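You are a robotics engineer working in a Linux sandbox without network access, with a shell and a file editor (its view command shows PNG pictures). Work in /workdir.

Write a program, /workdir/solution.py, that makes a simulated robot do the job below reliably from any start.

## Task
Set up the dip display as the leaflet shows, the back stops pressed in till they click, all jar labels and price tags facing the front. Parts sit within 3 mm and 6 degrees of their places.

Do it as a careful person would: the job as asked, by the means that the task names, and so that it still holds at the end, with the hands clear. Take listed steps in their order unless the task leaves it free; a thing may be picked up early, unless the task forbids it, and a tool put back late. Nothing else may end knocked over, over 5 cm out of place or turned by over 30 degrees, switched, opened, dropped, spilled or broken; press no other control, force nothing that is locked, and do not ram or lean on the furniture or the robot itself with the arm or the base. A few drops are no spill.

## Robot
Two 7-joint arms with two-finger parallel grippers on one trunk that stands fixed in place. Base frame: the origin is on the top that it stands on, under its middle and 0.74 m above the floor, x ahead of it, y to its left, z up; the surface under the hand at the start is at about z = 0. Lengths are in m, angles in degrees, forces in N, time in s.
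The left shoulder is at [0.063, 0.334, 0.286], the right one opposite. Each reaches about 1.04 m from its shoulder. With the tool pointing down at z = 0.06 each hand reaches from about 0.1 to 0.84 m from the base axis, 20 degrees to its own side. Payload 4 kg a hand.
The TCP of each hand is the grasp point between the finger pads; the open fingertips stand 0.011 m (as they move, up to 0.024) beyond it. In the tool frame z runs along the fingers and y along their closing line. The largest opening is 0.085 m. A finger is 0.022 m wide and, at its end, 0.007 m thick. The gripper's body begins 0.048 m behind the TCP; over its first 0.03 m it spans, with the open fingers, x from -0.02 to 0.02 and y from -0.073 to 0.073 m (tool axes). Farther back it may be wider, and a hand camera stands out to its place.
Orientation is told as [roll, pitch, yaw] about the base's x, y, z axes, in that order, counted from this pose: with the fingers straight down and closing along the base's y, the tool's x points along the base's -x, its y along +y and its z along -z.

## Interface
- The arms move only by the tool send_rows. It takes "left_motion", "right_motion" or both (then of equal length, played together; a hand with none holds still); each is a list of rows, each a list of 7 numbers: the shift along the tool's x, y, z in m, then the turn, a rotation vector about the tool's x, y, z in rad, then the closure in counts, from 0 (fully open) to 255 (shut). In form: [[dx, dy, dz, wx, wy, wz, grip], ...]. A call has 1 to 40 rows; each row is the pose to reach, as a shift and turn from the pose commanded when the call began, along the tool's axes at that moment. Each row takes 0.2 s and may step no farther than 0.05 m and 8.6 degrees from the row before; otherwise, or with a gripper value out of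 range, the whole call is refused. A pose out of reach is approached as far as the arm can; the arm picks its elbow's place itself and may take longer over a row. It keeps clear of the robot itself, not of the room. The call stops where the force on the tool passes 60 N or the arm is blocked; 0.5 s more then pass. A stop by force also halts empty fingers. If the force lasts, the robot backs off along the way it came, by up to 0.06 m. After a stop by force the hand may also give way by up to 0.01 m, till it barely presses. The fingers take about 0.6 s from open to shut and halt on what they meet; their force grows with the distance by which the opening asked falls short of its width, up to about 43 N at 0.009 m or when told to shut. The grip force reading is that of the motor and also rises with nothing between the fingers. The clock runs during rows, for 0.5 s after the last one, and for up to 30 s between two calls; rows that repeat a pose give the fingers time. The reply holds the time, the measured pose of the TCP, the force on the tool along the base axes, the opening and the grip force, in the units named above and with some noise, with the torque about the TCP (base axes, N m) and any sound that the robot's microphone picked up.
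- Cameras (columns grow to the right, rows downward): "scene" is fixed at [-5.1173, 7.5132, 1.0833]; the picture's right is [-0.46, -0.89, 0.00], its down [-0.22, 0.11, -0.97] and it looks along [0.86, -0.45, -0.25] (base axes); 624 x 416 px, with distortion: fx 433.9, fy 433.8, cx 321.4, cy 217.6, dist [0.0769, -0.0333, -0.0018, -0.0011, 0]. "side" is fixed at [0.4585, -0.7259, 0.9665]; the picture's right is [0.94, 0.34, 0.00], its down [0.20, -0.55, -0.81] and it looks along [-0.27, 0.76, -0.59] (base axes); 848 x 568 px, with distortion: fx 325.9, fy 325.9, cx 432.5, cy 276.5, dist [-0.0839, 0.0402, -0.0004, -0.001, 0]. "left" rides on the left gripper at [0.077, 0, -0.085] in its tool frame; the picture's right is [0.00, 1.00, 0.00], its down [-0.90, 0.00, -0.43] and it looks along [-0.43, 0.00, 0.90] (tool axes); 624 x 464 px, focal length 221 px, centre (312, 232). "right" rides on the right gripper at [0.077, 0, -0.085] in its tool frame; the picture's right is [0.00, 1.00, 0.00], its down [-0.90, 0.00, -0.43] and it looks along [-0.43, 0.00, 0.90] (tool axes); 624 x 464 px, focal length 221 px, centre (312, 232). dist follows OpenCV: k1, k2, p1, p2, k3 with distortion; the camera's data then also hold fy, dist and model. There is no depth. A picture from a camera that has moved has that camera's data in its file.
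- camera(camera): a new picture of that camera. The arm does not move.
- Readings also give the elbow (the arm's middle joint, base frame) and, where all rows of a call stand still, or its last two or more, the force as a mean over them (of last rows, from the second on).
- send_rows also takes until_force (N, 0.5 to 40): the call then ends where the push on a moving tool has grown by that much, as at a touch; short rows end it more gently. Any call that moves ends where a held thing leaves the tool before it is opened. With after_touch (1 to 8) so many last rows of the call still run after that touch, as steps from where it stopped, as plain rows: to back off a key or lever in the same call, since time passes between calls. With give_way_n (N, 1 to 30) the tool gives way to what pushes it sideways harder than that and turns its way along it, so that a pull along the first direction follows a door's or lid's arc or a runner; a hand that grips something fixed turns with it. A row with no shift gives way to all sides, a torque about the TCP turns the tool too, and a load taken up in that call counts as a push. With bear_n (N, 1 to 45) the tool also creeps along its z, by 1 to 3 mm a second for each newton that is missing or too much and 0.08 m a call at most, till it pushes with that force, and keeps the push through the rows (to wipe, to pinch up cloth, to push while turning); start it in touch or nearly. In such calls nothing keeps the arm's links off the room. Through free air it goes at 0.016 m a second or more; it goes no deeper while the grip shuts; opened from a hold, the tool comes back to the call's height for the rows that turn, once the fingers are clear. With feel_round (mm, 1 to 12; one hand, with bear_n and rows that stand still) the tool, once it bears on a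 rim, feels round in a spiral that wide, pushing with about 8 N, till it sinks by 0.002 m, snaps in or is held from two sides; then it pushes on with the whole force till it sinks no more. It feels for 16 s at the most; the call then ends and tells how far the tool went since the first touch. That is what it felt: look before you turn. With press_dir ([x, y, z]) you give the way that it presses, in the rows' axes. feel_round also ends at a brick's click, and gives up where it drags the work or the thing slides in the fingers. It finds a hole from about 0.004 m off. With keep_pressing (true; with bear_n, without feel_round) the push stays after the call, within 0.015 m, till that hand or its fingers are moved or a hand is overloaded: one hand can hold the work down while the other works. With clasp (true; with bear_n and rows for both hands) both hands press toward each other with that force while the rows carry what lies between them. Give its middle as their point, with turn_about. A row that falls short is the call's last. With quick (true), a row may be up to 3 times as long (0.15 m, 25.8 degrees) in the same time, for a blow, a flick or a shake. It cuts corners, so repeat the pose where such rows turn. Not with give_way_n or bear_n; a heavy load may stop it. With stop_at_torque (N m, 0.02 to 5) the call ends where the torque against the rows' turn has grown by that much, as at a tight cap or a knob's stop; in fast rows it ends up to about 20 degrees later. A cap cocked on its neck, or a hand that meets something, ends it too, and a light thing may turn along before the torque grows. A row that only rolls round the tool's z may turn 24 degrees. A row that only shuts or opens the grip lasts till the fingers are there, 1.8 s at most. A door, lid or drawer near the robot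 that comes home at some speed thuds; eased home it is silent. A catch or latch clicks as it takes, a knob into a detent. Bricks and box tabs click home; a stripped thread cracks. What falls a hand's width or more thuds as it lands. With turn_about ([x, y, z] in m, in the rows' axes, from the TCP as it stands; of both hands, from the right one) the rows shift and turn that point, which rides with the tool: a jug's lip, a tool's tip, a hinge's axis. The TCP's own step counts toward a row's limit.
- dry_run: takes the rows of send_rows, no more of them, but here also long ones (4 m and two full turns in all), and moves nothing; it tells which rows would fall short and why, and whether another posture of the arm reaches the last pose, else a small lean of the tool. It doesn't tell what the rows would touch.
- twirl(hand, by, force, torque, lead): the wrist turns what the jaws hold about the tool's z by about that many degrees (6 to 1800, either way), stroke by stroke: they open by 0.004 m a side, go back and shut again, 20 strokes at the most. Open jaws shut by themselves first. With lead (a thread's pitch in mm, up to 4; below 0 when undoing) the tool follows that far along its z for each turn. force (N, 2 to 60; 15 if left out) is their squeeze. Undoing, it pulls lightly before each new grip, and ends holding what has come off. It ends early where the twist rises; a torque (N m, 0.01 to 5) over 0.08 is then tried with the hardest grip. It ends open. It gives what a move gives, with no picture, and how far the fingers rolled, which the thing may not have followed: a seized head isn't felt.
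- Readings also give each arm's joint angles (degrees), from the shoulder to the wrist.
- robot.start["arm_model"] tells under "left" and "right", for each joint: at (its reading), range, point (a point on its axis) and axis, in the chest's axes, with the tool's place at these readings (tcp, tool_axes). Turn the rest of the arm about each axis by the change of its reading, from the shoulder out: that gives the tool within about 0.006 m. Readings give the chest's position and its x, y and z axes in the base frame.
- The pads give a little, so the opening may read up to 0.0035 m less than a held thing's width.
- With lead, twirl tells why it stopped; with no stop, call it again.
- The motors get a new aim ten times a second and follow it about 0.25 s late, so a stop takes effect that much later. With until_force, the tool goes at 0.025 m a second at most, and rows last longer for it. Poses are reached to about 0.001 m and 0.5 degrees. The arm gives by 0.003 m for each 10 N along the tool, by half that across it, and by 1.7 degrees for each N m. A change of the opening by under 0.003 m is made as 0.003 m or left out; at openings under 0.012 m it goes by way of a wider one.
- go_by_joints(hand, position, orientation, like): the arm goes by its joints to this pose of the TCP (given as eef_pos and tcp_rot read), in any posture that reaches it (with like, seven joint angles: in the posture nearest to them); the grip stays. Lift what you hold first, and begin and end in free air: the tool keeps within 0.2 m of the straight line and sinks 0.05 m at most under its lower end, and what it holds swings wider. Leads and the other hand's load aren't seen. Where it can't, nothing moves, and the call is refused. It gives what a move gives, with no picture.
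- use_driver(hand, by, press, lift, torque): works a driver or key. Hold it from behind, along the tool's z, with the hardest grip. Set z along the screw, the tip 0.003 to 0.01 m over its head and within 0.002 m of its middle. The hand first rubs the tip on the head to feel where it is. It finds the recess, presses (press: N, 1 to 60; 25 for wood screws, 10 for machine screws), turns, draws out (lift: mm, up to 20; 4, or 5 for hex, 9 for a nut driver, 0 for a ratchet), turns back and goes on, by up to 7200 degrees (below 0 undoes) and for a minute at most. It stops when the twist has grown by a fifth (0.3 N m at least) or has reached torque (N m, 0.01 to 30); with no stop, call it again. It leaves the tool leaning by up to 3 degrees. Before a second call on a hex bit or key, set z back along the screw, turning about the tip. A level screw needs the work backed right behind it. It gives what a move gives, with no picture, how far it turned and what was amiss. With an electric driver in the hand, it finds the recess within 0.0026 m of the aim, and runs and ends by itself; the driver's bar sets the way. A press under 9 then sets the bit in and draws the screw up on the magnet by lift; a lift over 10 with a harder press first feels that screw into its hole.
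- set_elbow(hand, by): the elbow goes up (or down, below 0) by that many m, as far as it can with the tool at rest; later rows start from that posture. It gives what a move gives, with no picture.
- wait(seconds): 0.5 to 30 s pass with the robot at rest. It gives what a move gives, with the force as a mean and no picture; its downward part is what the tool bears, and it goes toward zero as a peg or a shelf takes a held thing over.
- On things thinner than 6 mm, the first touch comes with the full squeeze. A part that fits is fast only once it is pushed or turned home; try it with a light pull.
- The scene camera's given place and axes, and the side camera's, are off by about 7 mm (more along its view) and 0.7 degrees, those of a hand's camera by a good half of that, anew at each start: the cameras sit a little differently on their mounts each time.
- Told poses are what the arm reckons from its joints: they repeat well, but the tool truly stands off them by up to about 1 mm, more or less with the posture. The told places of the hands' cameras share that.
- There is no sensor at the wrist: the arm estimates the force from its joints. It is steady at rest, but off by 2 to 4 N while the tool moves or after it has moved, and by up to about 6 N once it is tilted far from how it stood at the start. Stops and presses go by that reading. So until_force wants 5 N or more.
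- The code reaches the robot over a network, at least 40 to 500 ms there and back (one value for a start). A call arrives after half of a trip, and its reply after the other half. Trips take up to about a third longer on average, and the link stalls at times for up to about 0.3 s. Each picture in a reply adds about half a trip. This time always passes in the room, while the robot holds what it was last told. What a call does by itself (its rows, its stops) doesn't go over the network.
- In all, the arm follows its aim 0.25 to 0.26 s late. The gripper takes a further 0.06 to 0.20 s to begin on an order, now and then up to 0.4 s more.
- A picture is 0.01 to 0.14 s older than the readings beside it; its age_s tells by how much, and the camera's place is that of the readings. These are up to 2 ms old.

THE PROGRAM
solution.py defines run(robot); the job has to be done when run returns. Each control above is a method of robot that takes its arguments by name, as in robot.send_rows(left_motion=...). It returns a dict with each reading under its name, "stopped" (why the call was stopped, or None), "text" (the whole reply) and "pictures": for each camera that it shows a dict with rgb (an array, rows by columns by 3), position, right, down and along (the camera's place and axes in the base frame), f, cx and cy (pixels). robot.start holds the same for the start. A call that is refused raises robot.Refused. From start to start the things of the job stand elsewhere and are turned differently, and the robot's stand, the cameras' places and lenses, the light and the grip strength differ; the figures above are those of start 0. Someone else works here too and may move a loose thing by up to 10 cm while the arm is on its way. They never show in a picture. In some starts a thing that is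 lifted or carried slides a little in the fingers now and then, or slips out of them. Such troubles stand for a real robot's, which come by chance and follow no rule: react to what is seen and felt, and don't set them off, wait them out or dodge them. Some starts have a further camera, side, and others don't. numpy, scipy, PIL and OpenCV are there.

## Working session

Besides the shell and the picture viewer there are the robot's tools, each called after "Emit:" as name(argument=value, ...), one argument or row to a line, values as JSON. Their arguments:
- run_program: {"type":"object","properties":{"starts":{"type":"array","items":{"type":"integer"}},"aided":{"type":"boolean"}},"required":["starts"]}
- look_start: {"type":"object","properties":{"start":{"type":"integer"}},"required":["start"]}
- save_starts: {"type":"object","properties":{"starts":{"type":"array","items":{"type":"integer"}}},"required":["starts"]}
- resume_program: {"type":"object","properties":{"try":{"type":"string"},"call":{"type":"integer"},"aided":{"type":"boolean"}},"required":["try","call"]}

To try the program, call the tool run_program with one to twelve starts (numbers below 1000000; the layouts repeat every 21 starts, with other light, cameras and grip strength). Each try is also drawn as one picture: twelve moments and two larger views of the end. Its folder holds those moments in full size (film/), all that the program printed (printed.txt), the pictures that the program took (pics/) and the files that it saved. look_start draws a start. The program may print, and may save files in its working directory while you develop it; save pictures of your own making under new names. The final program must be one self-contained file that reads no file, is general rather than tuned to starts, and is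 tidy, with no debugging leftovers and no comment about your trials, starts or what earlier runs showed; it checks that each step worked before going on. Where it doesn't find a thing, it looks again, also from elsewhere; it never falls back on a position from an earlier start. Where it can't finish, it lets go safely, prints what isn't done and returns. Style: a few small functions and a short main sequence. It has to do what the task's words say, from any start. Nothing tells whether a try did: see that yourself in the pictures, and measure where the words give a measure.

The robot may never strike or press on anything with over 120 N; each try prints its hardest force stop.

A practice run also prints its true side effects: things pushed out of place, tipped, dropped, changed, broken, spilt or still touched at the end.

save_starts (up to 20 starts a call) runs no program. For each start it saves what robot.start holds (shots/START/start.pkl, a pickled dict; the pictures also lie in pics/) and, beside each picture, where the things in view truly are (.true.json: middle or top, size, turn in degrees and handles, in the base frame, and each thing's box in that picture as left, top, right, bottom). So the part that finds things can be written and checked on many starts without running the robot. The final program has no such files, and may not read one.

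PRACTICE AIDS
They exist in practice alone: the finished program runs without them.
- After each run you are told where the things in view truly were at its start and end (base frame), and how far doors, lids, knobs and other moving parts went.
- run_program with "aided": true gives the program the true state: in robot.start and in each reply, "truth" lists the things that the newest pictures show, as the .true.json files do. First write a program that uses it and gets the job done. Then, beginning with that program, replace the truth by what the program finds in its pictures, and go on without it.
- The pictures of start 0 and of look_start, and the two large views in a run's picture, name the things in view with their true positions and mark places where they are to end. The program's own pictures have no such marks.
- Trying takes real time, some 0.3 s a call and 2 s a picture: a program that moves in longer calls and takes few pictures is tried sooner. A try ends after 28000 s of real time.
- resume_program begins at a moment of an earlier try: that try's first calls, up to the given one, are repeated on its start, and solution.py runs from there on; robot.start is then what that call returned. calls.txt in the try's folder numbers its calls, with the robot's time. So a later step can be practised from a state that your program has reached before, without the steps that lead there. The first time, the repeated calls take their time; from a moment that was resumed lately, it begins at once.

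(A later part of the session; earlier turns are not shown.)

```bash
cd /workdir && cat src/f_work.py; cat tail_log.py; cat lg.sh tx.sh mk.py
```

```text
# ---------------------------------------------------------------- handling parts

SUNK = dict(divider=0.012, stop=0.012, fence=0.014, tag=0.01, flag=0.015)  # below the rim of the slot


def align(room, view, body):
    """Fit a body, with its holder and all in that, to a close view; how the group moved."""
    group, before = room.group(body), body.pose
    shift, turn = (2, 2, 0.5), (0, 0, 0 if body.kind == 'jar' and body.upright else 2)
    if any(arm.held is body for arm in room.arms):
        shift, turn = 3, 5
    if group[0].kind in SEATS:
        level = pose(group[0].pose[:3, 3] * [1, 1, 0], Z * yaw_of(group[0].pose)) @ inv(group[0].pose)
        turn = 0.12, 0.12, 0.7
        for member in group:
            member.pose = level @ member.pose
    share, count = fit([view], group, room.others(group), spreads(shift, turn), (7, 4, 2, 2), pose(group[0].middle))
    if group[0].kind != 'base' and count > 20 and share < 0.3:
        raise Lost(group[0], 'is not where it was')
    return body.pose @ inv(before)


def measure(room, view, part):
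    """Where a view shows a part near its believed pose: a copy of it there."""
    seen = part.at(part.pose)
    spread = spreads((3, 3, 0), 0) if part.kind == 'jar' else spreads((1, 1, 4), (2, 2, 0.5))
    share, count = fit([view], [seen], room.others([part]), spread, (9, 6, 3, 2), pose(part.middle))
    if count > 20 and share < 0.35:
        raise Lost(part, 'is not where it should be')
    return seen


def face(room, jar, most):
    """Find how a jar is turned, with so many looks at where an end of its label is likely to be; whether that did it."""
    cameras, things = [], Scene(room.others([jar]))
    while (odds := read_label(jar))[5:-4].sum() > 0.001:
        if len(cameras) == most:
            return False
        ends = (np.roll(odds, 180 - LABEL) + np.roll(odds, 180 + LABEL)).reshape(-1, 5).sum(1)

        def dislike(camera):
            weight = legibility(camera[:3, 3], jar, things, np.s_[::3, 2::5])[2].mean(0)
            return (5 * any(apart(camera, c)[0] < 0.05 for c in cameras)
                    - 12 * ends @ (weight / (weight + jar.label[3, 2::5] + 0.3)))

        view = room.peek(jar.pose[:3, 3] + Z * 0.03, 0.24, dislike)
        cameras.append(view.pose)
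        room.review(view, jar)
    return True


def pick(room, arm, part, grasp):
    """Take a part and lift it clear of its seat."""
    room.go(arm, backed(part.pose @ grasp.pose), opening(grasp.width))
    view = room.look(arm)
    room.review(view)
    align(room, view, part)
    measure(room, view, part)
    tool = part.pose @ grasp.pose
    arm.move(backed(tool, 0.025))
    if arm.probe(tool, 10) < 0.003:
        arm.settle(tool)
        arm.fingers(0)
    if abs(arm.gap - grasp.width) > 0.004:
        arm.fingers(opening(grasp.width))
        arm.move(backed(tool))
        raise Trouble(f'the fingers missed the {part}')
    along_pads = twist(inv(tool) @ arm.pose) * [1, 0, 1, 0, 1, part.kind == 'jar']
    arm.held, arm.grasp, arm.width = part, inv(part.pose) @ tool @ untwist(along_pads), grasp.width
    part.holder = None
    if room.other(arm).held:
        let_go(room.other(arm), 0.11)
    arm.move(shifted(tool, Z * 0.025), 0.007)


def hover(room, arm, end):
    """The tool pose above a seat from which the held part can be moved about, even if it has slid."""
    things, part = Scene(room.others([arm.held])), Scene([arm.held.at(pose())])
    rise = next((h for h in np.arange(0.015, 0.09, 0.005) if things.clearance(part, shifted(end, Z * h)) > 0.006), 0.09)
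    tool = end @ arm.grasp
    return shifted(tool, Z * (rise + SLIDE[arm.held.kind]) - 0.012 * tool[:3, 2] * [1, 1, 0])


def over(arm, tool):
    """A tool pose moved to the height at which the hand is."""
    return shifted(tool, Z * (arm.pose[2, 3] - tool[2, 3]))


def insert(arm, tool, short):
    """Lower the held part into a slot, to end this much short of its floor; feel round for it from the rim."""
    arm.probe(shifted(tool, -Z * (0 if short > MM else 0.012)), 12)
    for reach in (5, 10, None):
        if arm.pose[2, 3] - tool[2, 3] < max(0.0015, SUNK[arm.held.kind] / 2 - short) or reach and arm.feel(reach):
            return
        arm.nudge(Z * 0.003)
        arm.settle(over(arm, tool))
        arm.probe(tool, 12)
    arm.move(shifted(arm.pose, Z * 0.02))
    raise Trouble(f'the {arm.held} does not go in')


def stand(arm, tool):
    """Set the held part on a top, again and again till it is on its spot, for no slot guides it."""
    aim = tool
    for _ in range(4):
        arm.probe(shifted(aim, -Z * 0.012), 10)
        off = (arm.pose - tool)[:3, 3]
        if off[2] > SLIDE[arm.held.kind] + 0.004:
            raise Trouble(f'something is in the way of the {arm.held}')
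        if np.hypot(*off[:2]) < 0.0006 or arm.held.kind != 'jar':
            break
        aim = over(arm, tool)
        arm.move(shifted(aim, Z * 0.003))


def let_go(arm, back=BACK):
    arm.held = None
    arm.fingers(opening(arm.width))
    arm.move(backed(arm.pose, back), 0.015)


def put(room, arm, seat):
    """Set the held part into a seat, or on the table, and let it go."""
    part, holder = arm.held, room.holder_at(seat)
    room.go(arm, hover(room, arm, ways_in(room, arm, seat)[0]))
    if holder:
        seat = align(room, room.look(arm), holder) @ seat
    for end in ways_in(room, arm, seat):
        tool = end @ arm.grasp
        if arm.can_follow([over(arm, tool), shifted(tool, Z * 0.005), tool]):
            break
    else:
        raise Trouble(f'the hand cannot lower the {part}')
    arm.settle(over(arm, tool))
    arm.clicked = False
    if holder and part.kind in SUNK:
        insert(arm, tool, apart(end, seat)[0])
    else:
        stand(arm, tool)
    if part.kind == 'flag':
        arm.settle(over(arm, tool))
    part.pose, part.holder = seat, holder
    let_go(arm)


def set_aside(room, arm):
    """Leave the held part on the bare table, however it hangs in the fingers."""
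    part = arm.held
    tools = [shifted(arm.pose, spot + Z * 0.12 - part.middle) for spot in room.free_spots(part)]
    with contextlib.suppress(Trouble):
        room.go(arm, min(tools, key=arm.strain, default=arm.pose))
        arm.probe(shifted(arm.pose, -Z * part.middle[2]), 8)
    let_go(arm)
    return part


def push(arm, free, most):
    """From a touch, bear down harder and harder, till there is a click or this force; then ease off."""
    sunk = np.zeros(3)
    while not arm.clicked and np.linalg.norm(arm.force) < most and sunk[2] > -0.06:
        force = arm.force - free
        step = np.r_[force[:2] * 0.0002, -0.005 if force[2] < 30 else -0.002]
        sunk += step
        if arm.nudge(step)['stopped']:
            return
    arm.nudge(-sunk)


def reach_top(room, part):
    """Bring shut fingertips over a part; the arm, and the tool pose in the part's frame at which they touch it."""
    failed = []
    while True:
        arm, touch = best_press(room, part, failed)
        with contextlib.suppress(Trouble):
            room.go(arm, shifted(part.pose @ touch, Z * 0.03), 0)
            return arm, touch
        failed.append(touch)


def press(room, part):
    """Press a part home with the shut fingertips: a stop till it clicks, others till their top is at its height."""
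    arm, touch = reach_top(room, part)
    align(room, room.look(arm), part)
    tool = part.pose @ touch
    arm.settle(shifted(tool, Z * 0.015))
    free, arm.clicked = arm.force, False
    arm.probe(shifted(tool, -Z * 0.012), 10)
    if arm.pose[2, 3] - tool[2, 3] > (-0.006 if part.kind == 'stop' else 0.002):
        push(arm, free, 53 if part.kind == 'stop' else 20)
    proud = arm.pose[2, 3] - tool[2, 3]
    arm.nudge(Z * 0.002)
    arm.move(shifted(tool, Z * 0.03))
    if proud < -0.006 and not arm.clicked:
        raise Lost(part, 'is not in its slot')
    if not arm.clicked if part.kind == 'stop' else proud > 0.003:
        part.pose = shifted(part.pose, Z * max(proud, 0))
        raise Trouble(f'the {part} does not go home')


def inspect(room, view, part, most):
    """Check in a view that a part sits where it was set on the base; a jar, which no slot holds, within this much."""
    seen = measure(room, view, part)
    off = apart(seen.pose, part.pose)[0]
    if part.kind == 'jar' and off > most:
        part.pose, part.seat = seen.pose, None
        raise Trouble(f'the {part} is {off / MM:.0f} mm out of place')


def check_label(room, jar):
    """Check that a jar's label faces the way that it was meant to."""
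    before = jar.pose
    jar.label = np.zeros_like(jar.label)
    jar.label[4] = -(((np.arange(360) + 180) % 360 - 180) / 6) ** 2 / 2
    face(room, jar, 2)
    turn = apart(before, jar.pose)[1]
    if turn > 3.5:
        raise Trouble(f'the label of the {jar} is turned by {turn:.0f} degrees')
    jar.pose = before


# ---------------------------------------------------------------- the job

def plan(room, seat, goal):
    """The next move that brings a spare part of the right kind toward a seat. A fallen one is taken first."""
    room.place_backdrop()
    spares = sorted((b for b in room.things if str(b) == str(seat) and not b.seat), key=lambda b: apart(b.pose, goal)[0])
    astray = [b for b in spares if not b.upright or not b.holder and b.pose[2, 3] > 0.01 or apart(b.pose, goal)[0] < 0.02]
    for parts in [astray[:1]] + ([[b] for b in spares] if seat.kind == 'jar' else [spares]):
        moves = [next_move(room, part, goal if readable(room, part) else pose(room.free_spots(part)[0])) for part in parts]
        if any(move.part for move in moves):
            return min(moves, key=lambda move: move.cost)
    room.banned.clear()
    raise Trouble(f'no hand can bring the {seat} to its place')


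def readable(room, part):
    """False for a standing jar whose label can't be made out where it is."""
    return part.kind != 'jar' or not part.upright or bool(part.holder) or face(room, part, 8)


def carry(room, move):
    """Pick a part, and put it down or hold it out. If that fails, it goes back to its holder and the grip is banned."""
    _, part, arm, grasp, place, before = move
    if before:
        carry(room, before)
    origin, holder = part.pose, part.holder
    try:
        pick(room, arm, part, grasp)
        if place[2, 3] > 0.15:
            room.go(arm, place @ arm.grasp)
        else:
            put(room, arm, place)
    except Lost:
        raise
    except Trouble:
        room.banned |= {(arm, g) for g in grasps(part.kind) if g.width == grasp.width and apart(g.pose, grasp.pose)[1] < 12}
        if arm.held and holder:
            put(room, arm, origin)
        raise


def fill(room, seat):
    """Move a part to a seat on the base and make sure that it sits there, or move it to a stand on the way."""
    goal = room.one('base').pose @ seat.pose
    move = plan(room, seat, goal)
    part = move.part
    carry(room, move)
    if move.seat is not goal:
        if not part.holder:
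            room.refind(part)
        return
    if part.kind == 'jar':
        view = room.look(move.arm)
        align(room, view, part)
        inspect(room, view, part, 0.002)
        check_label(room, part)
    elif part.kind in TOPS and not (part.kind == 'stop' and move.arm.clicked):
        press(room, part)
    part.seat = seat
    room.banned.clear()


def check(room):
    """Look at the display from above: all that was set must still be in its place."""
    base = room.one('base')
    view = room.peek(base.middle, 0.3, from_above(base.middle))
    align(room, view, base)
    for part in room.group(base)[1:]:
        if part.kind != 'stop':
            inspect(room, view, part, 0.0026)


def empty(room, seats):
    return [seat for seat in seats if not any(b.seat is seat for b in room.things)]


def complete(room, steps):
    """Fill the seats of these steps in their order, the one nearest to a shoulder first, and mend any mishap."""
    mishaps, base = collections.Counter(), room.one('base').pose

    def rank(seat):
        return mishaps[seat] // 2 + min(np.hypot(*((base @ seat.pose)[:3, 3] - arm.shoulder)[:2]) for arm in room.arms)

    for _ in range(40):
        seat = next((min(seats, key=rank) for step in steps if (seats := empty(room, step))), None)
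        try:
            if not seat:
                return check(room)
            fill(room, seat)
        except Trouble as why:
            print('Mishap:', why)
            mishaps[seat] += 1
            if mishaps[seat] > 8:
                break
            lost = [set_aside(room, arm) for arm in room.arms if arm.held]
            for part in dict.fromkeys(lost + ([why.part] if isinstance(why, Lost) else [])):
                room.refind(part)
    raise Trouble('too many mishaps')


def run(robot):
    room = Room(robot)
    try:
        room.survey()
        for count in range(1, len(STEPS) + 1):
            complete(room, STEPS[:count])
    except (Trouble, robot.Refused) as why:
        print(f'Stopped: {why}. Not done:', ', '.join(map(str, empty(room, SEATS['base']))))
    with contextlib.suppress(Trouble, robot.Refused):
        for arm in sorted(room.arms, key=lambda a: not a.held):
            if arm.held:
                set_aside(room, arm)
        room.go(room.arms[0], room.arms[0].rest, WIDEST)
import sys, time, pickle, traceback, re
_run=run
class _Spy:
    def __init__(s,r): s.r=r; s.start=r.start; s.Refused=r.Refused; s.n=0; s.t=0; s.truth=[]; s.note=''
    def __getattr__(s,name):
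        f=getattr(s.r,name)
        def call(**k):
            try: r=f(**k)
            except s.r.Refused as e: print('      !! refused',name,e); raise
            s.n+=1; s.t=r.get('t',s.t); s.last=r
            if 'truth' in r: s.truth=r['truth']
            _T.write(f'--- {s.n} {name} {[(a,len(b) if isinstance(b,list) else b) for a,b in k.items()]}\n{r["text"]}\n')
            h='left' if 'left_motion' in k or k.get('hand')=='left' else 'right'
            snd=[l for l in r['text'].split('\n') if re.search('sound|heard|click|thud',l,re.I)]
            if name=='dry_run':
                if 'fall short' in r['text']: print(f'      #{s.n} dry',r['text'][:130].replace('\n',' | '))
            elif name!='camera' and (r.get('stopped') or snd or 'until_force' in k or 'feel_round' in k or name!='send_rows' or abs(r[h+'_ft_force'][2])>9):
                print(f'      #{s.n} t={s.t:.0f}',name,h,k.get('until_force',k.get('by','feel' if 'feel_round' in k else '')),np.round(np.array(r[h+'_eef_pos'])*1000,1),'F',r[h+'_ft_force'],'gap',r[h+'_finger_gap'],re.sub('the force on the tool changed.*','touch',r.get('stopped') or '').replace('; the commanded pose is now the measured one','')[:150],snd or '')
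            return r
        return call
def _fmt(v):
    if isinstance(v,Move): return ' '.join(map(_fmt,v))
    if isinstance(v,Arm): return v.name
    if isinstance(v,Grasp): return 'grasp(w%d %s lean%.0f)'%(v.width*1000,np.round(v.pose[:3,3]*1000),angle(v.pose[:3,2],-Z))
    if isinstance(v,Body): return '%s@%s/%.0f%s'%(v,np.round(v.pose[:3,3]*1000,1),yaw_of(v.pose),'' if v.pose[2,2]>0.999 else ' up%s'%v.pose[2,:3].round(2))
    if isinstance(v,np.ndarray) and v.shape==(3,): return str(np.round(v*1000,1))
    if isinstance(v,np.ndarray) and v.shape==(4,4): return '%s/%.1f'%(np.round(v[:3,3]*1000,1),yaw_of(v))
    if isinstance(v,(list,tuple)): return '['+' '.join(map(_fmt,v[:1] if v and isinstance(v[0],(Body,View)) else v[:5]))+']'
    if isinstance(v,(float,np.floating)): return '%.3g'%v
    if isinstance(v,(Room,View)) or callable(v): return ''
    return str(v)
_depth=[0]
def _trace(owner,name,enter=True):
    f=owner[name] if isinstance(owner,dict) else getattr(owner,name)
    def g(*a,**k):
        pre=' '*_depth[0]; c=time.process_time(); txt=' '.join(filter(None,map(_fmt,a)))
        if enter: print(f'{pre}> {name} #{_S.n} t={_S.t:.0f}',txt)
        _depth[0]+=1
        try: r=f(*a,**k)
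        except Trouble as e: print(f'{pre}!! {name}: {type(e).__name__} {e}'); raise
        finally: _depth[0]-=1
        if r is not None or not enter: print(f'{pre}= {name}',txt if not enter else '','->',_fmt(r),'(%.1fs)'%(time.process_time()-c))
        return r
    if isinstance(owner,dict): owner[name]=g
    else: setattr(owner,name,g)
_NAMES=dict(divider='divider',stop='stop',fence='fence',jar='jar',tag='price tag',flag='flag')
def _versus(b):
    c=(lambda S:apply(b.pose,(S.low.min(0)+S.high.max(0))/2))(Scene([b.at(pose())]))
    T=[t for t in _S.truth if _NAMES.get(b.kind,'?') in t['name'] and (b.colour or '') in t['name']]
    if not T: return None
    t=min(T,key=lambda t:np.linalg.norm(t['centre']-c)); off=90; m=180 if b.kind in TWO_FACED else 360
    return np.round((t['centre']-c)*1000,1),round((t['yaw']+off-yaw_of(b.pose)+m/2)%m-m/2,1),t['tilt']
_face=face
def face(room,jar,most):
    before=jar.pose; r=_face(room,jar,most)
    if most==2: print('   label turn %.1f'%apart(before,jar.pose)[1],_versus(jar))
    return r
_look=Room.look
def _look2(room,arm):
    v=_look(room,arm); v.n=_S.n; who=sys._getframe(1).f_code.co_name
    pickle.dump(dict(n=_S.n,who=who,arm=arm.name,pose=arm.pose,gap=arm.gap,mount=arm.mount,gain=arm.gain,told=v.told,f=v.f,centre=v.centre,truth=_S.truth,
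        held=room.things.index(arm.held) if arm.held else None,blockers=[(b.kind,b.pose) for b in v.blockers],other_gap=room.other(arm).gap,
        things=[(b.kind,b.colour,b.pose,room.things.index(b.holder) if b.holder else None,SEATS['base'].index(b.seat) if b.seat else None) for b in room.things]),_L); _L.flush()
    out=[]
    if _S.truth:
        for b in room.things:
            d=_versus(b) if b.kind in _NAMES else None
            if d and (b is arm.held or b is _S.part or 3<np.linalg.norm(d[0])<50 and b.kind=='jar'): out.append(f'{b}{"*" if b is arm.held else ""} true-est {d[0]} yaw {d[1]} tilt {d[2]}')
    print(' '*_depth[0]+f'look #{_S.n} {arm.name} ({who})','; '.join(out))
    return v
Room.look=_look2
def run(robot):
    global _S,_T,_L
    out=sys.stdout; sys.stdout=open('log.txt','w',buffering=1); _T=open('texts.txt','w',buffering=1); _L=open('looks.pkl','wb'); _S=_Spy(robot); _S.part=None
    np.set_printoptions(suppress=True,linewidth=200)
    G=globals()
    def remember(name,i):
        f=G[name]
        def g(*a,**k): _S.part=a[i]; return f(*a,**k)
        G[name]=g
    remember('pick',2); remember('face',1)
    for n in _ENTER:
        if n in G: _trace(G,n)
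        elif hasattr(Room,n): _trace(Room,n)
        elif hasattr(Arm,n): _trace(Arm,n)
    for n in _EXIT:
        if n in G: _trace(G,n,False)
        elif hasattr(Room,n): _trace(Room,n,False)
    try: _run(_S)
    except Exception: traceback.print_exc(file=sys.stdout); print('CRASH',file=out)
    print('END t=%.0f cpu=%.0f calls=%d'%(_S.t,time.process_time(),_S.n))
    sys.stdout.flush(); print(''.join(l for l in open('log.txt') if l.startswith(("Stopped","END","Mishap")) and "purpose" not in l).replace('Mishap: ','')[:700],file=out); sys.stdout=out
_ENTER='fill pick put swing survey press refind set_aside check'.split()
_EXIT='discover resting calibrate next_move align face measure insert by_label'.split()
#!/bin/bash
# lg.sh run from-regex [lines]: compact log
awk "/$2/{f=1} f" runs/$1*/log.txt | grep -v "^ *= align\|= inspect\|set_elbow" | sed 's/  */ /g; s/send_rows //; s/stopped in row [0-9]* ([a-z]* hand): //' | cut -c1-${4:-190} | head -${3:-40}
#!/bin/bash
# tx.sh run from to hand: compact readings
python3 - "$@" <<'PY'
import sys,re,glob
run,a,b,h=sys.argv[1:5]
for blk in open(glob.glob(f'/workdir/runs/{run}*')[0]+'/texts.txt').read().split('--- ')[1:]:
    n=int(blk.split()[0])
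    if int(a)<=n<=int(b):
        L=blk.strip().split('\n'); keep=[l.split(': ',1)[1] for l in L if re.match(f'(t|{h}_(eef_pos|tcp_rot|ft_force|finger_gap|grip_force)):',l)]
        print(re.sub("[(),']",'',L[0]),*keep,*[l[:100] for l in L[1:] if not re.match('t:|left|right|chest',l)])
PY
# usage: mk.py tail.py  -> solution.py = sources + tail
import sys,glob
src=''.join(open(f).read() for f in sorted(glob.glob('/workdir/src/[a-y]_*.py')))
open('/workdir/solution.py','w').write(src+''.join('\n\n'+open(f).read() for f in sys.argv[1:]))
```

```bash
cd /workdir && ls runs | tail -12; grep -n "Mishap\|Stopped" runs/029_start115*/log.txt; ./lg.sh 029_start115 "slipped" 40 230
```

```text
028_start84
028_start87
029_start106
029_start109
029_start115
029_start117
029_start120
029_start123
029_start129
029_start137
029_start142
029_start154
321:Mishap: the yellow jar has slipped out of the fingers
325:Stopped: the right hand did not get through. Not done: red jar, yellow jar, red tag, yellow tag, green tag, flag
 !! pick: Lost the yellow jar has slipped out of the fingers
!! fill: Lost the yellow jar has slipped out of the fingers
Mishap: the yellow jar has slipped out of the fingers
> refind #540 t=818 yellow jar@[ 270. -631.8 24. ]/-3
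 #542 t=819 right [ 275.3 -629.7 116.5] F [-1.7, -0.9, -1.1] gap 0.0 the held thing left the tool 
!! refind: Trouble the right hand did not get through
Stopped: the right hand did not get through. Not done: red jar, yellow jar, red tag, yellow tag, green tag, flag
END t=828 cpu=50 calls=547
```

```bash
cd /workdir && grep -n "Mishap\|Stopped" runs/029_start117*/log.txt; awk '/> fill.*yellow tag/{f=1} f' runs/029_start117*/log.txt | sed 's/  */ /g; s/send_rows //' | cut -c1-220 | head -70
```

```text
229:Mishap: the green jar has slipped out of the fingers
294:Mishap: the yellow jar is 2 mm out of place
513:Mishap: the yellow tag is not where it should be
531:Mishap: the yellow tag is not where it was
561:Mishap: the yellow tag is not where it was
579:Mishap: the yellow tag is not where it was
611:Mishap: the yellow tag is not where it was
626:Mishap: no hand can bring the yellow tag to its place
631:Mishap: no hand can bring the yellow tag to its place
636:Mishap: no hand can bring the yellow tag to its place
641:Mishap: no hand can bring the yellow tag to its place
646:Mishap: no hand can bring the yellow tag to its place
647:Stopped: too many mishaps. Not done: yellow tag, flag
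> fill #798 t=1215 yellow tag@[-114. 0. 5.]/0
 = next_move yellow tag@[ 168.4 -539.1 5. ]/6 [ 175.7 -200.1 4.6]/0.1 -> 7.39 yellow tag@[ 168.4 -539.1 5. ]/6 right grasp(w56 [ 7. 0. 51.] lean19) [ 175.7 -200.1 4.6]/0.1 None (0.7s)
 > pick #798 t=1215 right yellow tag@[ 168.4 -539.1 5. ]/6 grasp(w56 [ 7. 0. 51.] lean19)
 #808 t=1241 right 12 [ 190.4 -536.8 99. ] F [1.4, 1.0, 1.2] gap 0.0612 
 look #809 right (pick) yellow tag true-est [-0.2 0.1 -0. ] yaw -0.5 tilt 0
 = align yellow tag@[ 168.4 -539.1 5. ]/6 -> [0.7 0.4 1.2]/-0.0 (0.1s)
 = measure yellow tag@[ 168.8 -538.7 5.4]/6 -> yellow tag@[ 166.8 -538.2 3.9]/7 (0.0s)
 #811 t=1244 right 10 [ 177.1 -538.2 56.1] F [0.4, 1.1, 0.3] gap 0.0612 
 > put #816 t=1251 right [ 175.7 -200.1 4.6]/0.1
 #820 t=1260 right 12 [ 186.8 -200.6 89.2] F [0.8, 1.4, 0.8] gap 0.0562 
 look #821 right (put) yellow tag* true-est [-0.7 0.4 0. ] yaw 0.0 tilt 0
 = align base@[ 289.7 -199.9 -0.6]/0 -> [0.7 0.8 0.4]/-0.2 (0.1s)
 #826 t=1266 right 12 [ 183.1 -200.7 62.6] F [1.3, 1.6, 0.6] gap 0.0562 
 = insert right [ 182.8 -200.1 62.3]/-0.0 0.0065 -> None (0.0s)
 > press #828 t=1269 yellow tag@[ 175.6 -199.9 4.6]/-0
 #840 t=1296 left 12 [ 176.2 -199.6 100.4] F [-1.2, 0.1, -1.4] gap 0.0 
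 look #841 left (press) yellow tag true-est [ 0.3 -0. 0.4] yaw 0.1 tilt 0
 = align yellow tag@[ 175.6 -199.9 4.6]/-0 -> [-0. -0.6 -0.1]/0.1 (0.1s)
 #845 t=1302 left 10 [ 175.4 -201.1 70.6] F [-0.5, 0.7, 0.3] gap 0.0 stopped in row 6 (left hand): touch 
> fill #847 t=1304 red tag@[-114. 68. 5.]/0
 = next_move red tag@[ 160.4 -464.2 5.3]/6 [ 176. -132.1 5.2]/0.0 -> 8.3 red tag@[ 160.4 -464.2 5.3]/6 right grasp(w56 [ 9. -1. 55.] lean24) [ 176. -132.1 5.2]/0.0 None (0.9s)
 > pick #847 t=1304 right red tag@[ 160.4 -464.2 5.3]/6 grasp(w56 [ 9. -1. 55.] lean24)
 #858 t=1331 right 12 [ 187.6 -463.9 101.3] F [0.4, 2.0, 1.5] gap 0.0612 
 look #859 right (pick) red tag true-est [-1.4 0.2 -0.3] yaw -0.4 tilt 0
 = align red tag@[ 160.4 -464.2 5.3]/6 -> [-0.6 -0.4 -0.7]/0.1 (0.0s)
 = measure red tag@[ 160.4 -464.4 5.3]/6 -> red tag@[ 158.3 -464.2 3.5]/7 (0.0s)
 #861 t=1334 right 10 [ 170. -464.4 59.4] F [-0.7, 1.6, 0.8] gap 0.0612 
 > put #866 t=1340 right [ 176. -132.1 5.2]/0.0
 #870 t=1350 right 12 [ 190.7 -133.8 91.4] F [0.4, 1.2, 0.4] gap 0.0565 
 look #871 right (put) red tag* true-est [-1.5 0.1 -0.1] yaw -0.2 tilt 0
 = align base@[ 290. -200. -0.2]/0 -> [ 0.3 0.9 -1.3]/-0.2 (0.1s)
 #876 t=1355 right 12 [ 185.6 -132.5 63.2] F [0.8, 0.7, 1.3] gap 0.0565 
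 = insert right [ 185.1 -132.4 63.5]/-5.2 0.004 -> None (0.0s)
 > press #878 t=1358 red tag@[ 175.8 -131.8 4.2]/-0
 #884 t=1364 right 12 [ 180. -108.1 101.5] F [-0.7, 0.3, 1.7] gap 0.0 
 look #885 right (press) red tag true-est [ 0.2 -0.2 0.8] yaw 0.2 tilt 0
 = align red tag@[ 175.8 -131.8 4.2]/-0 -> [-0.6 -1.1 -0.2]/0.2 (0.1s)
 #889 t=1369 right 10 [ 179.5 -108.6 71.5] F [0.3, 0.7, 1.4] gap 0.0 stopped in row 6 (right hand): touch 
> check #891 t=1371 
 look #896 right (peek) red tag true-est [0.3 0.2 0.7] yaw -0.0 tilt 0
 = align base@[ 289.7 -200.2 -0.7]/0 -> [-0.1 0.4 0.5]/-0.0 (0.2s)
 = measure divider@[ 289.7 -301.8 7.6]/0 -> divider@[ 289.7 -302.5 9.9]/0 (0.0s)
 = measure divider@[ 289.7 -233.8 7.7]/0 -> divider@[ 291.1 -239.1 16.3]/0 up[ 0.02 -0.12 0.99] (0.1s)
 = measure divider@[ 289.6 -165.8 7.7]/0 -> divider@[ 288.6 -160.1 10.2]/0 up[-0.01 0.12 0.99] (0.1s)
 = measure divider@[289.6 -97.8 7.7]/0 -> divider@[289.1 -97.3 8.7]/0 (0.0s)
 = measure fence@[ 202.7 -199.9 5.7]/0 -> fence@[ 201.6 -199.8 5.3]/0 (0.0s)
 = measure red tag@[ 175.6 -131.9 4.7]/0 -> red tag@[ 175.3 -131.8 3.9]/0 (0.0s)
 !! measure: Lost the yellow tag is not where it should be
!! check: Lost the yellow tag is not where it should be
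Mishap: the yellow tag is not where it should be
> refind #896 t=1376 yellow tag@[ 175.7 -199.9 4.7]/0
 look #899 right (peek) red tag true-est [ 0.4 -0.1 0.3] yaw -0.0 tilt 0
 look #902 right (peek) red tag true-est [ 0.4 -0.1 0.3] yaw -0.0 tilt 0
 look #906 right (peek) red tag true-est [ 0.4 -0.1 0.3] yaw -0.0 tilt 0
 look #911 right (peek) red tag true-est [ 0.4 -0.1 0.3] yaw -0.0 tilt 0
 = resting [] yellow tag@[ 175.7 -199.9 4.7]/0 [ 172.3 -203.3 32.7] -> yellow tag@[ 163.9 -200.2 12.4]/180 up[0.34 0. 0.94] (5.2s)
 look #914 right (peek) red tag true-est [ 0.4 -0.1 0.3] yaw -0.0 tilt 0
 look #919 right (peek) red tag true-est [ 0.4 -0.1 0.3] yaw -0.0 tilt 0
 = by_label [] yellow tag@[ 163.9 -200.2 12.4]/180 up[0.34 0. 0.94] -> yellow tag@[ 164. -200.2 12.4]/-0 up[-0.34 -0. 0.94] (0.0s)
> fill #919 t=1426 yellow tag@[-114. 0. 5.]/0
 = next_move yellow tag@[ 164. -200.2 12.4]/-0 up[-0.34 -0. 0.94] [ 175.7 -199.9 4.7]/0.0 -> -16.5 yellow tag@[ 164. -200.2 12.4]/-0 up[-0.34 -0. 0.94] left grasp(w56 [-5. 0. 51.] lean16) [400. 280. 0.]/90.0 None (10.1s)
 > pick #919 t=1426 left yellow tag@[ 164. -200.2 12.4]/-0 up[-0.34 -0. 0.94] grasp(w56 [-5. 0. 51.] lean16)
 #929 t=1465 left 12 [ 180.7 -200.4 108.4] F [-1.5, 0.2, -0.8] gap 0.0612 
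 look #930 left (pick) yellow tag true-est [ 4.9 0.3 -6.2] yaw 0.2 tilt 0
 !! align: Lost the yellow tag is not where it was
 !! pick: Lost the yellow tag is not where it was
!! fill: Lost the yellow tag is not where it was
Mishap: the yellow tag is not where it was
> refind #930 t=1465 yellow tag@[ 165.2 -199.8 12.2]/0 up[-0.34 -0. 0.94]
 #931 t=1468 set_elbow left 0.05885022017880637 [ 181.2 -199.9 108.1] F [-2.4, 0.8, -1.7] gap 0.0612 
```

```bash
cd /workdir && ls runs/029_start117 runs/029_start117/* | head -30; awk '/Mishap: the yellow tag is not where it was/{f=1} f' runs/029_start117*/log.txt | grep -v "look #" | sed 's/  */ /g; s/send_rows //' | cut -c1-220 | head -50
```

```text
runs/029_start117/calls.txt
runs/029_start117/film.png
runs/029_start117/log.txt
runs/029_start117/looks.pkl
runs/029_start117/printed.txt
runs/029_start117/solution.py
runs/029_start117/texts.txt

runs/029_start117:
calls.txt
film.png
log.txt
looks.pkl
printed.txt
solution.py
texts.txt
Mishap: the yellow tag is not where it was
> refind #930 t=1465 yellow tag@[ 165.2 -199.8 12.2]/0 up[-0.34 -0. 0.94]
 #931 t=1468 set_elbow left 0.05885022017880637 [ 181.2 -199.9 108.1] F [-2.4, 0.8, -1.7] gap 0.0612 
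 = resting [] yellow tag@[ 165.2 -199.8 12.2]/0 up[-0.34 -0. 0.94] [ 172.3 -199.8 0. ] -> None (5.3s)
 #976 t=1540 set_elbow right 0.0213500560487756 [ 146.2 -129.4 217.6] F [0.0, 0.6, 1.0] gap 0.0853 
 = resting [] yellow tag@[ 165.2 -199.8 12.2]/0 up[-0.34 -0. 0.94] [ 169.9 -204.6 35.2] -> yellow tag@[ 164.4 -197.8 13.8]/179 up[0.33 0. 0.94] (5.4s)
 = by_label [] yellow tag@[ 164.4 -197.8 13.8]/179 up[0.33 0. 0.94] -> yellow tag@[ 164.5 -197.8 13.8]/-1 up[-0.33 -0. 0.94] (0.0s)
> fill #985 t=1557 yellow tag@[-114. 0. 5.]/0
 = next_move yellow tag@[ 164.5 -197.8 13.8]/-1 up[-0.33 -0. 0.94] [ 175.7 -199.9 4.7]/0.0 -> -15 yellow tag@[ 164.5 -197.8 13.8]/-1 up[-0.33 -0. 0.94] left grasp(w56 [-3. -0. 55.] lean16) [400. 280. 0.]/90.0 None (28.7s
 > pick #985 t=1557 left yellow tag@[ 164.5 -197.8 13.8]/-1 up[-0.33 -0. 0.94] grasp(w56 [-3. -0. 55.] lean16)
 #996 t=1616 left 12 [ 182.4 -199.5 111.4] F [-2.0, 0.3, -1.8] gap 0.0612 
 !! align: Lost the yellow tag is not where it was
 !! pick: Lost the yellow tag is not where it was
!! fill: Lost the yellow tag is not where it was
Mishap: the yellow tag is not where it was
> refind #997 t=1616 yellow tag@[ 164.9 -199.6 13.4]/-1 up[-0.33 -0. 0.94]
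 = resting [] yellow tag@[ 164.9 -199.6 13.4]/-1 up[-0.33 -0. 0.94] [ 177. -196.3 32.7] -> yellow tag@[ 205.5 -200.6 18.2]/-0 up[ 0.9 -0. 0.43] (5.6s)
 = by_label [] yellow tag@[ 205.5 -200.6 18.2]/-0 up[ 0.9 -0. 0.43] -> yellow tag@[ 205.5 -200.6 18.2]/-0 up[ 0.9 -0. 0.43] (0.0s)
> fill #1019 t=1645 yellow tag@[-114. 0. 5.]/0
 = next_move yellow tag@[ 205.5 -200.6 18.2]/-0 up[ 0.9 -0. 0.43] [ 175.7 -199.9 4.7]/0.0 -> -0.602 yellow tag@[ 205.5 -200.6 18.2]/-0 up[ 0.9 -0. 0.43] right grasp(w9 [ 0. 22. 55.] lean1) [440. 160. 0.]/90.0 None (110.4
 > pick #1019 t=1645 right yellow tag@[ 205.5 -200.6 18.2]/-0 up[ 0.9 -0. 0.43] grasp(w9 [ 0. 22. 55.] lean1)
 #1029 t=1705 right 12 [ 115.3 -177. 62. ] F [0.6, -1.0, 2.9] gap 0.0187 
 !! align: Lost the yellow tag is not where it was
 !! pick: Lost the yellow tag is not where it was
!! fill: Lost the yellow tag is not where it was
Mishap: the yellow tag is not where it was
> refind #1030 t=1705 yellow tag@[ 207.4 -198.5 18.1]/-0 up[ 0.9 -0. 0.43]
 #1038 t=1720 set_elbow right 0.03530503224794668 [ 227.3 -265.7 275.6] F [0.6, 0.1, 0.5] gap 0.0853 
 = resting [] yellow tag@[ 207.4 -198.5 18.1]/-0 up[ 0.9 -0. 0.43] [ 178.7 -200.2 32.1] -> None (5.6s)
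 #1063 t=1760 set_elbow right 0.026606587442950413 [ -62. -669.7 340.8] F [2.0, -0.6, 0.8] gap 0.0853 
 #1082 t=1794 set_elbow right 0.023238664677147303 [ 144.9 -129.5 217. ] F [0.7, 0.1, 1.7] gap 0.0853 
 = resting [] yellow tag@[ 207.4 -198.5 18.1]/-0 up[ 0.9 -0. 0.43] [ 169.7 -204.8 34.6] -> yellow tag@[ 164.5 -197.5 14.1]/180 up[0.34 0. 0.94] (6.4s)
 = by_label [] yellow tag@[ 164.5 -197.5 14.1]/180 up[0.34 0. 0.94] -> yellow tag@[ 164.6 -197.5 14.1]/-0 up[-0.34 -0. 0.94] (0.0s)
> fill #1091 t=1813 yellow tag@[-114. 0. 5.]/0
 = next_move yellow tag@[ 164.6 -197.5 14.1]/-0 up[-0.34 -0. 0.94] [ 175.7 -199.9 4.7]/0.0 -> -15.1 yellow tag@[ 164.6 -197.5 14.1]/-0 up[-0.34 -0. 0.94] left grasp(w56 [-3. -0. 55.] lean16) [400. 280. 0.]/90.0 None (30.
 > pick #1091 t=1813 left yellow tag@[ 164.6 -197.5 14.1]/-0 up[-0.34 -0. 0.94] grasp(w56 [-3. -0. 55.] lean16)
 #1096 t=1856 set_elbow left 0.015870068925144976 [-62.8 669.3 340.1] F [-1.8, 1.0, -1.3] gap 0.0853 
 #1102 t=1873 left 12 [ 182.7 -199.2 112.9] F [-1.6, 1.0, -2.1] gap 0.0612 
 !! align: Lost the yellow tag is not where it was
 !! pick: Lost the yellow tag is not where it was
!! fill: Lost the yellow tag is not where it was
Mishap: the yellow tag is not where it was
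> refind #1103 t=1873 yellow tag@[ 164.8 -199.6 13.4]/-0 up[-0.34 -0. 0.94]
 #1104 t=1875 set_elbow left 0.01501548573624023 [ 183. -199.1 112.7] F [-2.0, 0.8, -2.4] gap 0.0612 
 = resting [] yellow tag@[ 164.8 -199.6 13.4]/-0 up[-0.34 -0. 0.94] [ 177.2 -197.6 32. ] -> yellow tag@[ 176. -199.3 54.7]/-0 up[-0. 0. -1.] (6.0s)
 = by_label [] yellow tag@[ 176. -199.3 54.7]/-0 up[-0. 0. -1.] -> yellow tag@[ 176. -199.3 54.7]/-0 up[-0. 0. -1.] (0.0s)
> fill #1124 t=1904 yellow tag@[-114. 0. 5.]/0
 = next_move yellow tag@[ 176. -199.3 54.7]/-0 up[-0. 0. -1.] [ 175.7 -199.9 4.7]/0.0 -> inf None None None None None (28.2s)
 = next_move yellow tag@[ 176. -199.3 54.7]/-0 up[-0. 0. -1.] [ 175.7 -199.9 4.7]/0.0 -> inf None None None None None (28.7s)
!! fill: Trouble no hand can bring the yellow tag to its place
```

```bash
cd /workdir && sed -n 305,322p runs/029_start115*/log.txt | sed 's/  */ /g; s/send_rows //' | cut -c1-220; ./tx.sh 029_start115 536 547 right
```

```text
 = measure green jar@[ 185.2 -318.7 19.7]/-0 -> green jar@[ 185.3 -319.1 19.7]/-0 (0.0s)
 look #524 right (peek) green jar true-est [-0.3 -0.1 0.3] yaw -1.9 tilt 0
 look #529 right (peek) green jar true-est [-0.3 -0.1 0.3] yaw 1.1 tilt 0
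 label turn 2.0 (array([-0.3, -0.1, 0.3]), np.float64(0.1), 0)
 = face green jar@[ 185.2 -318.7 19.7]/-0 2 -> True (1.8s)
> fill #529 t=801 yellow jar@[-55.5 0. 20. ]/0
 = face yellow jar@[ 268.3 -631.2 -0. ]/-1 8 -> True (0.0s)
 = next_move yellow jar@[ 268.3 -631.2 -0. ]/-3 [ 185.3 -250.7 19.9]/-0.1 -> 2.28 yellow jar@[ 268.3 -631.2 -0. ]/-3 right grasp(w46 [ 5. 3. 82.] lean20) [ 185.3 -250.7 19.9]/-0.1 None (0.0s)
 > pick #529 t=801 right yellow jar@[ 268.3 -631.2 -0. ]/-3 grasp(w46 [ 5. 3. 82.] lean20)
 look #533 right (pick) yellow jar true-est [ 1.7 -0.8 0. ] yaw 0.4 tilt 0
 = align yellow jar@[ 268.3 -631.2 -0. ]/-3 -> [ 1.8 -1.3 -0.7]/-0.0 (0.0s)
 = measure yellow jar@[ 270.2 -632.5 -0.7]/-3 -> yellow jar@[ 270.2 -632.5 -0.7]/-3 (0.0s)
 #535 t=811 right 10 [ 274.9 -629.9 80.8] F [0.8, 0.6, 0.5] gap 0.0563 
 #540 t=818 right [ 275. -629.4 105.8] F [-0.5, -0.5, -1.4] gap 0.0176 stopped in row 4 (right hand): the held thing left the tool 
 !! pick: Lost the yellow jar has slipped out of the fingers
!! fill: Lost the yellow jar has slipped out of the fingers
Mishap: the yellow jar has slipped out of the fingers
> refind #540 t=818 yellow jar@[ 270. -631.8 24. ]/-3
536 send_rows [right_motion 1] 811.8 [0.2747, -0.6309, 0.0812] [0.0, -20.1, -153.4] [0.4, 1.0, 0.4] 0.0563 0.1
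537 send_rows [right_motion 1] 812.8 [0.275, -0.6299, 0.0811] [0.0, -20.1, -153.3] [0.3, 0.6, 0.0] 0.0563 0.0
538 send_rows [right_motion 1] 813.7 [0.275, -0.6301, 0.0812] [0.0, -20.1, -153.9] [0.6, 0.1, 0.0] 0.0563 0.1
539 send_rows [right_motion 2] 815.7 [0.2751, -0.63, 0.0811] [0.0, -20.1, -153.9] [0.4, -0.1, -0.1] 0.0454 45.8
540 send_rows [right_motion 4] 817.6 [0.275, -0.6294, 0.1058] [0.1, -20.1, -153.3] [-0.5, -0.5, -1.4] 0.0176 2.7 stopped in row 4 (right hand): the held thing left the tool; the commanded pose is now the measured 
541 dry_run [right_motion 7] every row is in reach
542 send_rows [right_motion 3] 818.8 [0.2753, -0.6297, 0.1165] [0.2, -20.0, -153.4] [-1.7, -0.9, -1.1] 0.0 37.0 stopped in row 1 (right hand): the held thing left the tool; the commanded pose is now the measured 
543 dry_run [right_motion 23] every row is in reach
544 send_rows [right_motion 3] 820.6 [0.2758, -0.6298, 0.2172] [0.2, -20.0, -153.4] [0.3, 0.5, -0.8] 0.0 37.0
545 send_rows [right_motion 2] 822.4 [0.2758, -0.6298, 0.2167] [0.1, -20.1, -153.4] [0.5, 0.4, -0.8] 0.0848 0.2
546 send_rows [right_motion 20] 827.1 [-0.0634, -0.6686, 0.3392] [-0.3, 0.0, 70.0] [0.7, -0.2, 0.2] 0.0848 0.1
547 send_rows [left_motion 1] 828.1 [-0.0634, -0.6685, 0.3393] [-0.2, 0.1, 70.2] [1.0, -0.2, 0.2] 0.0848 0.0
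```

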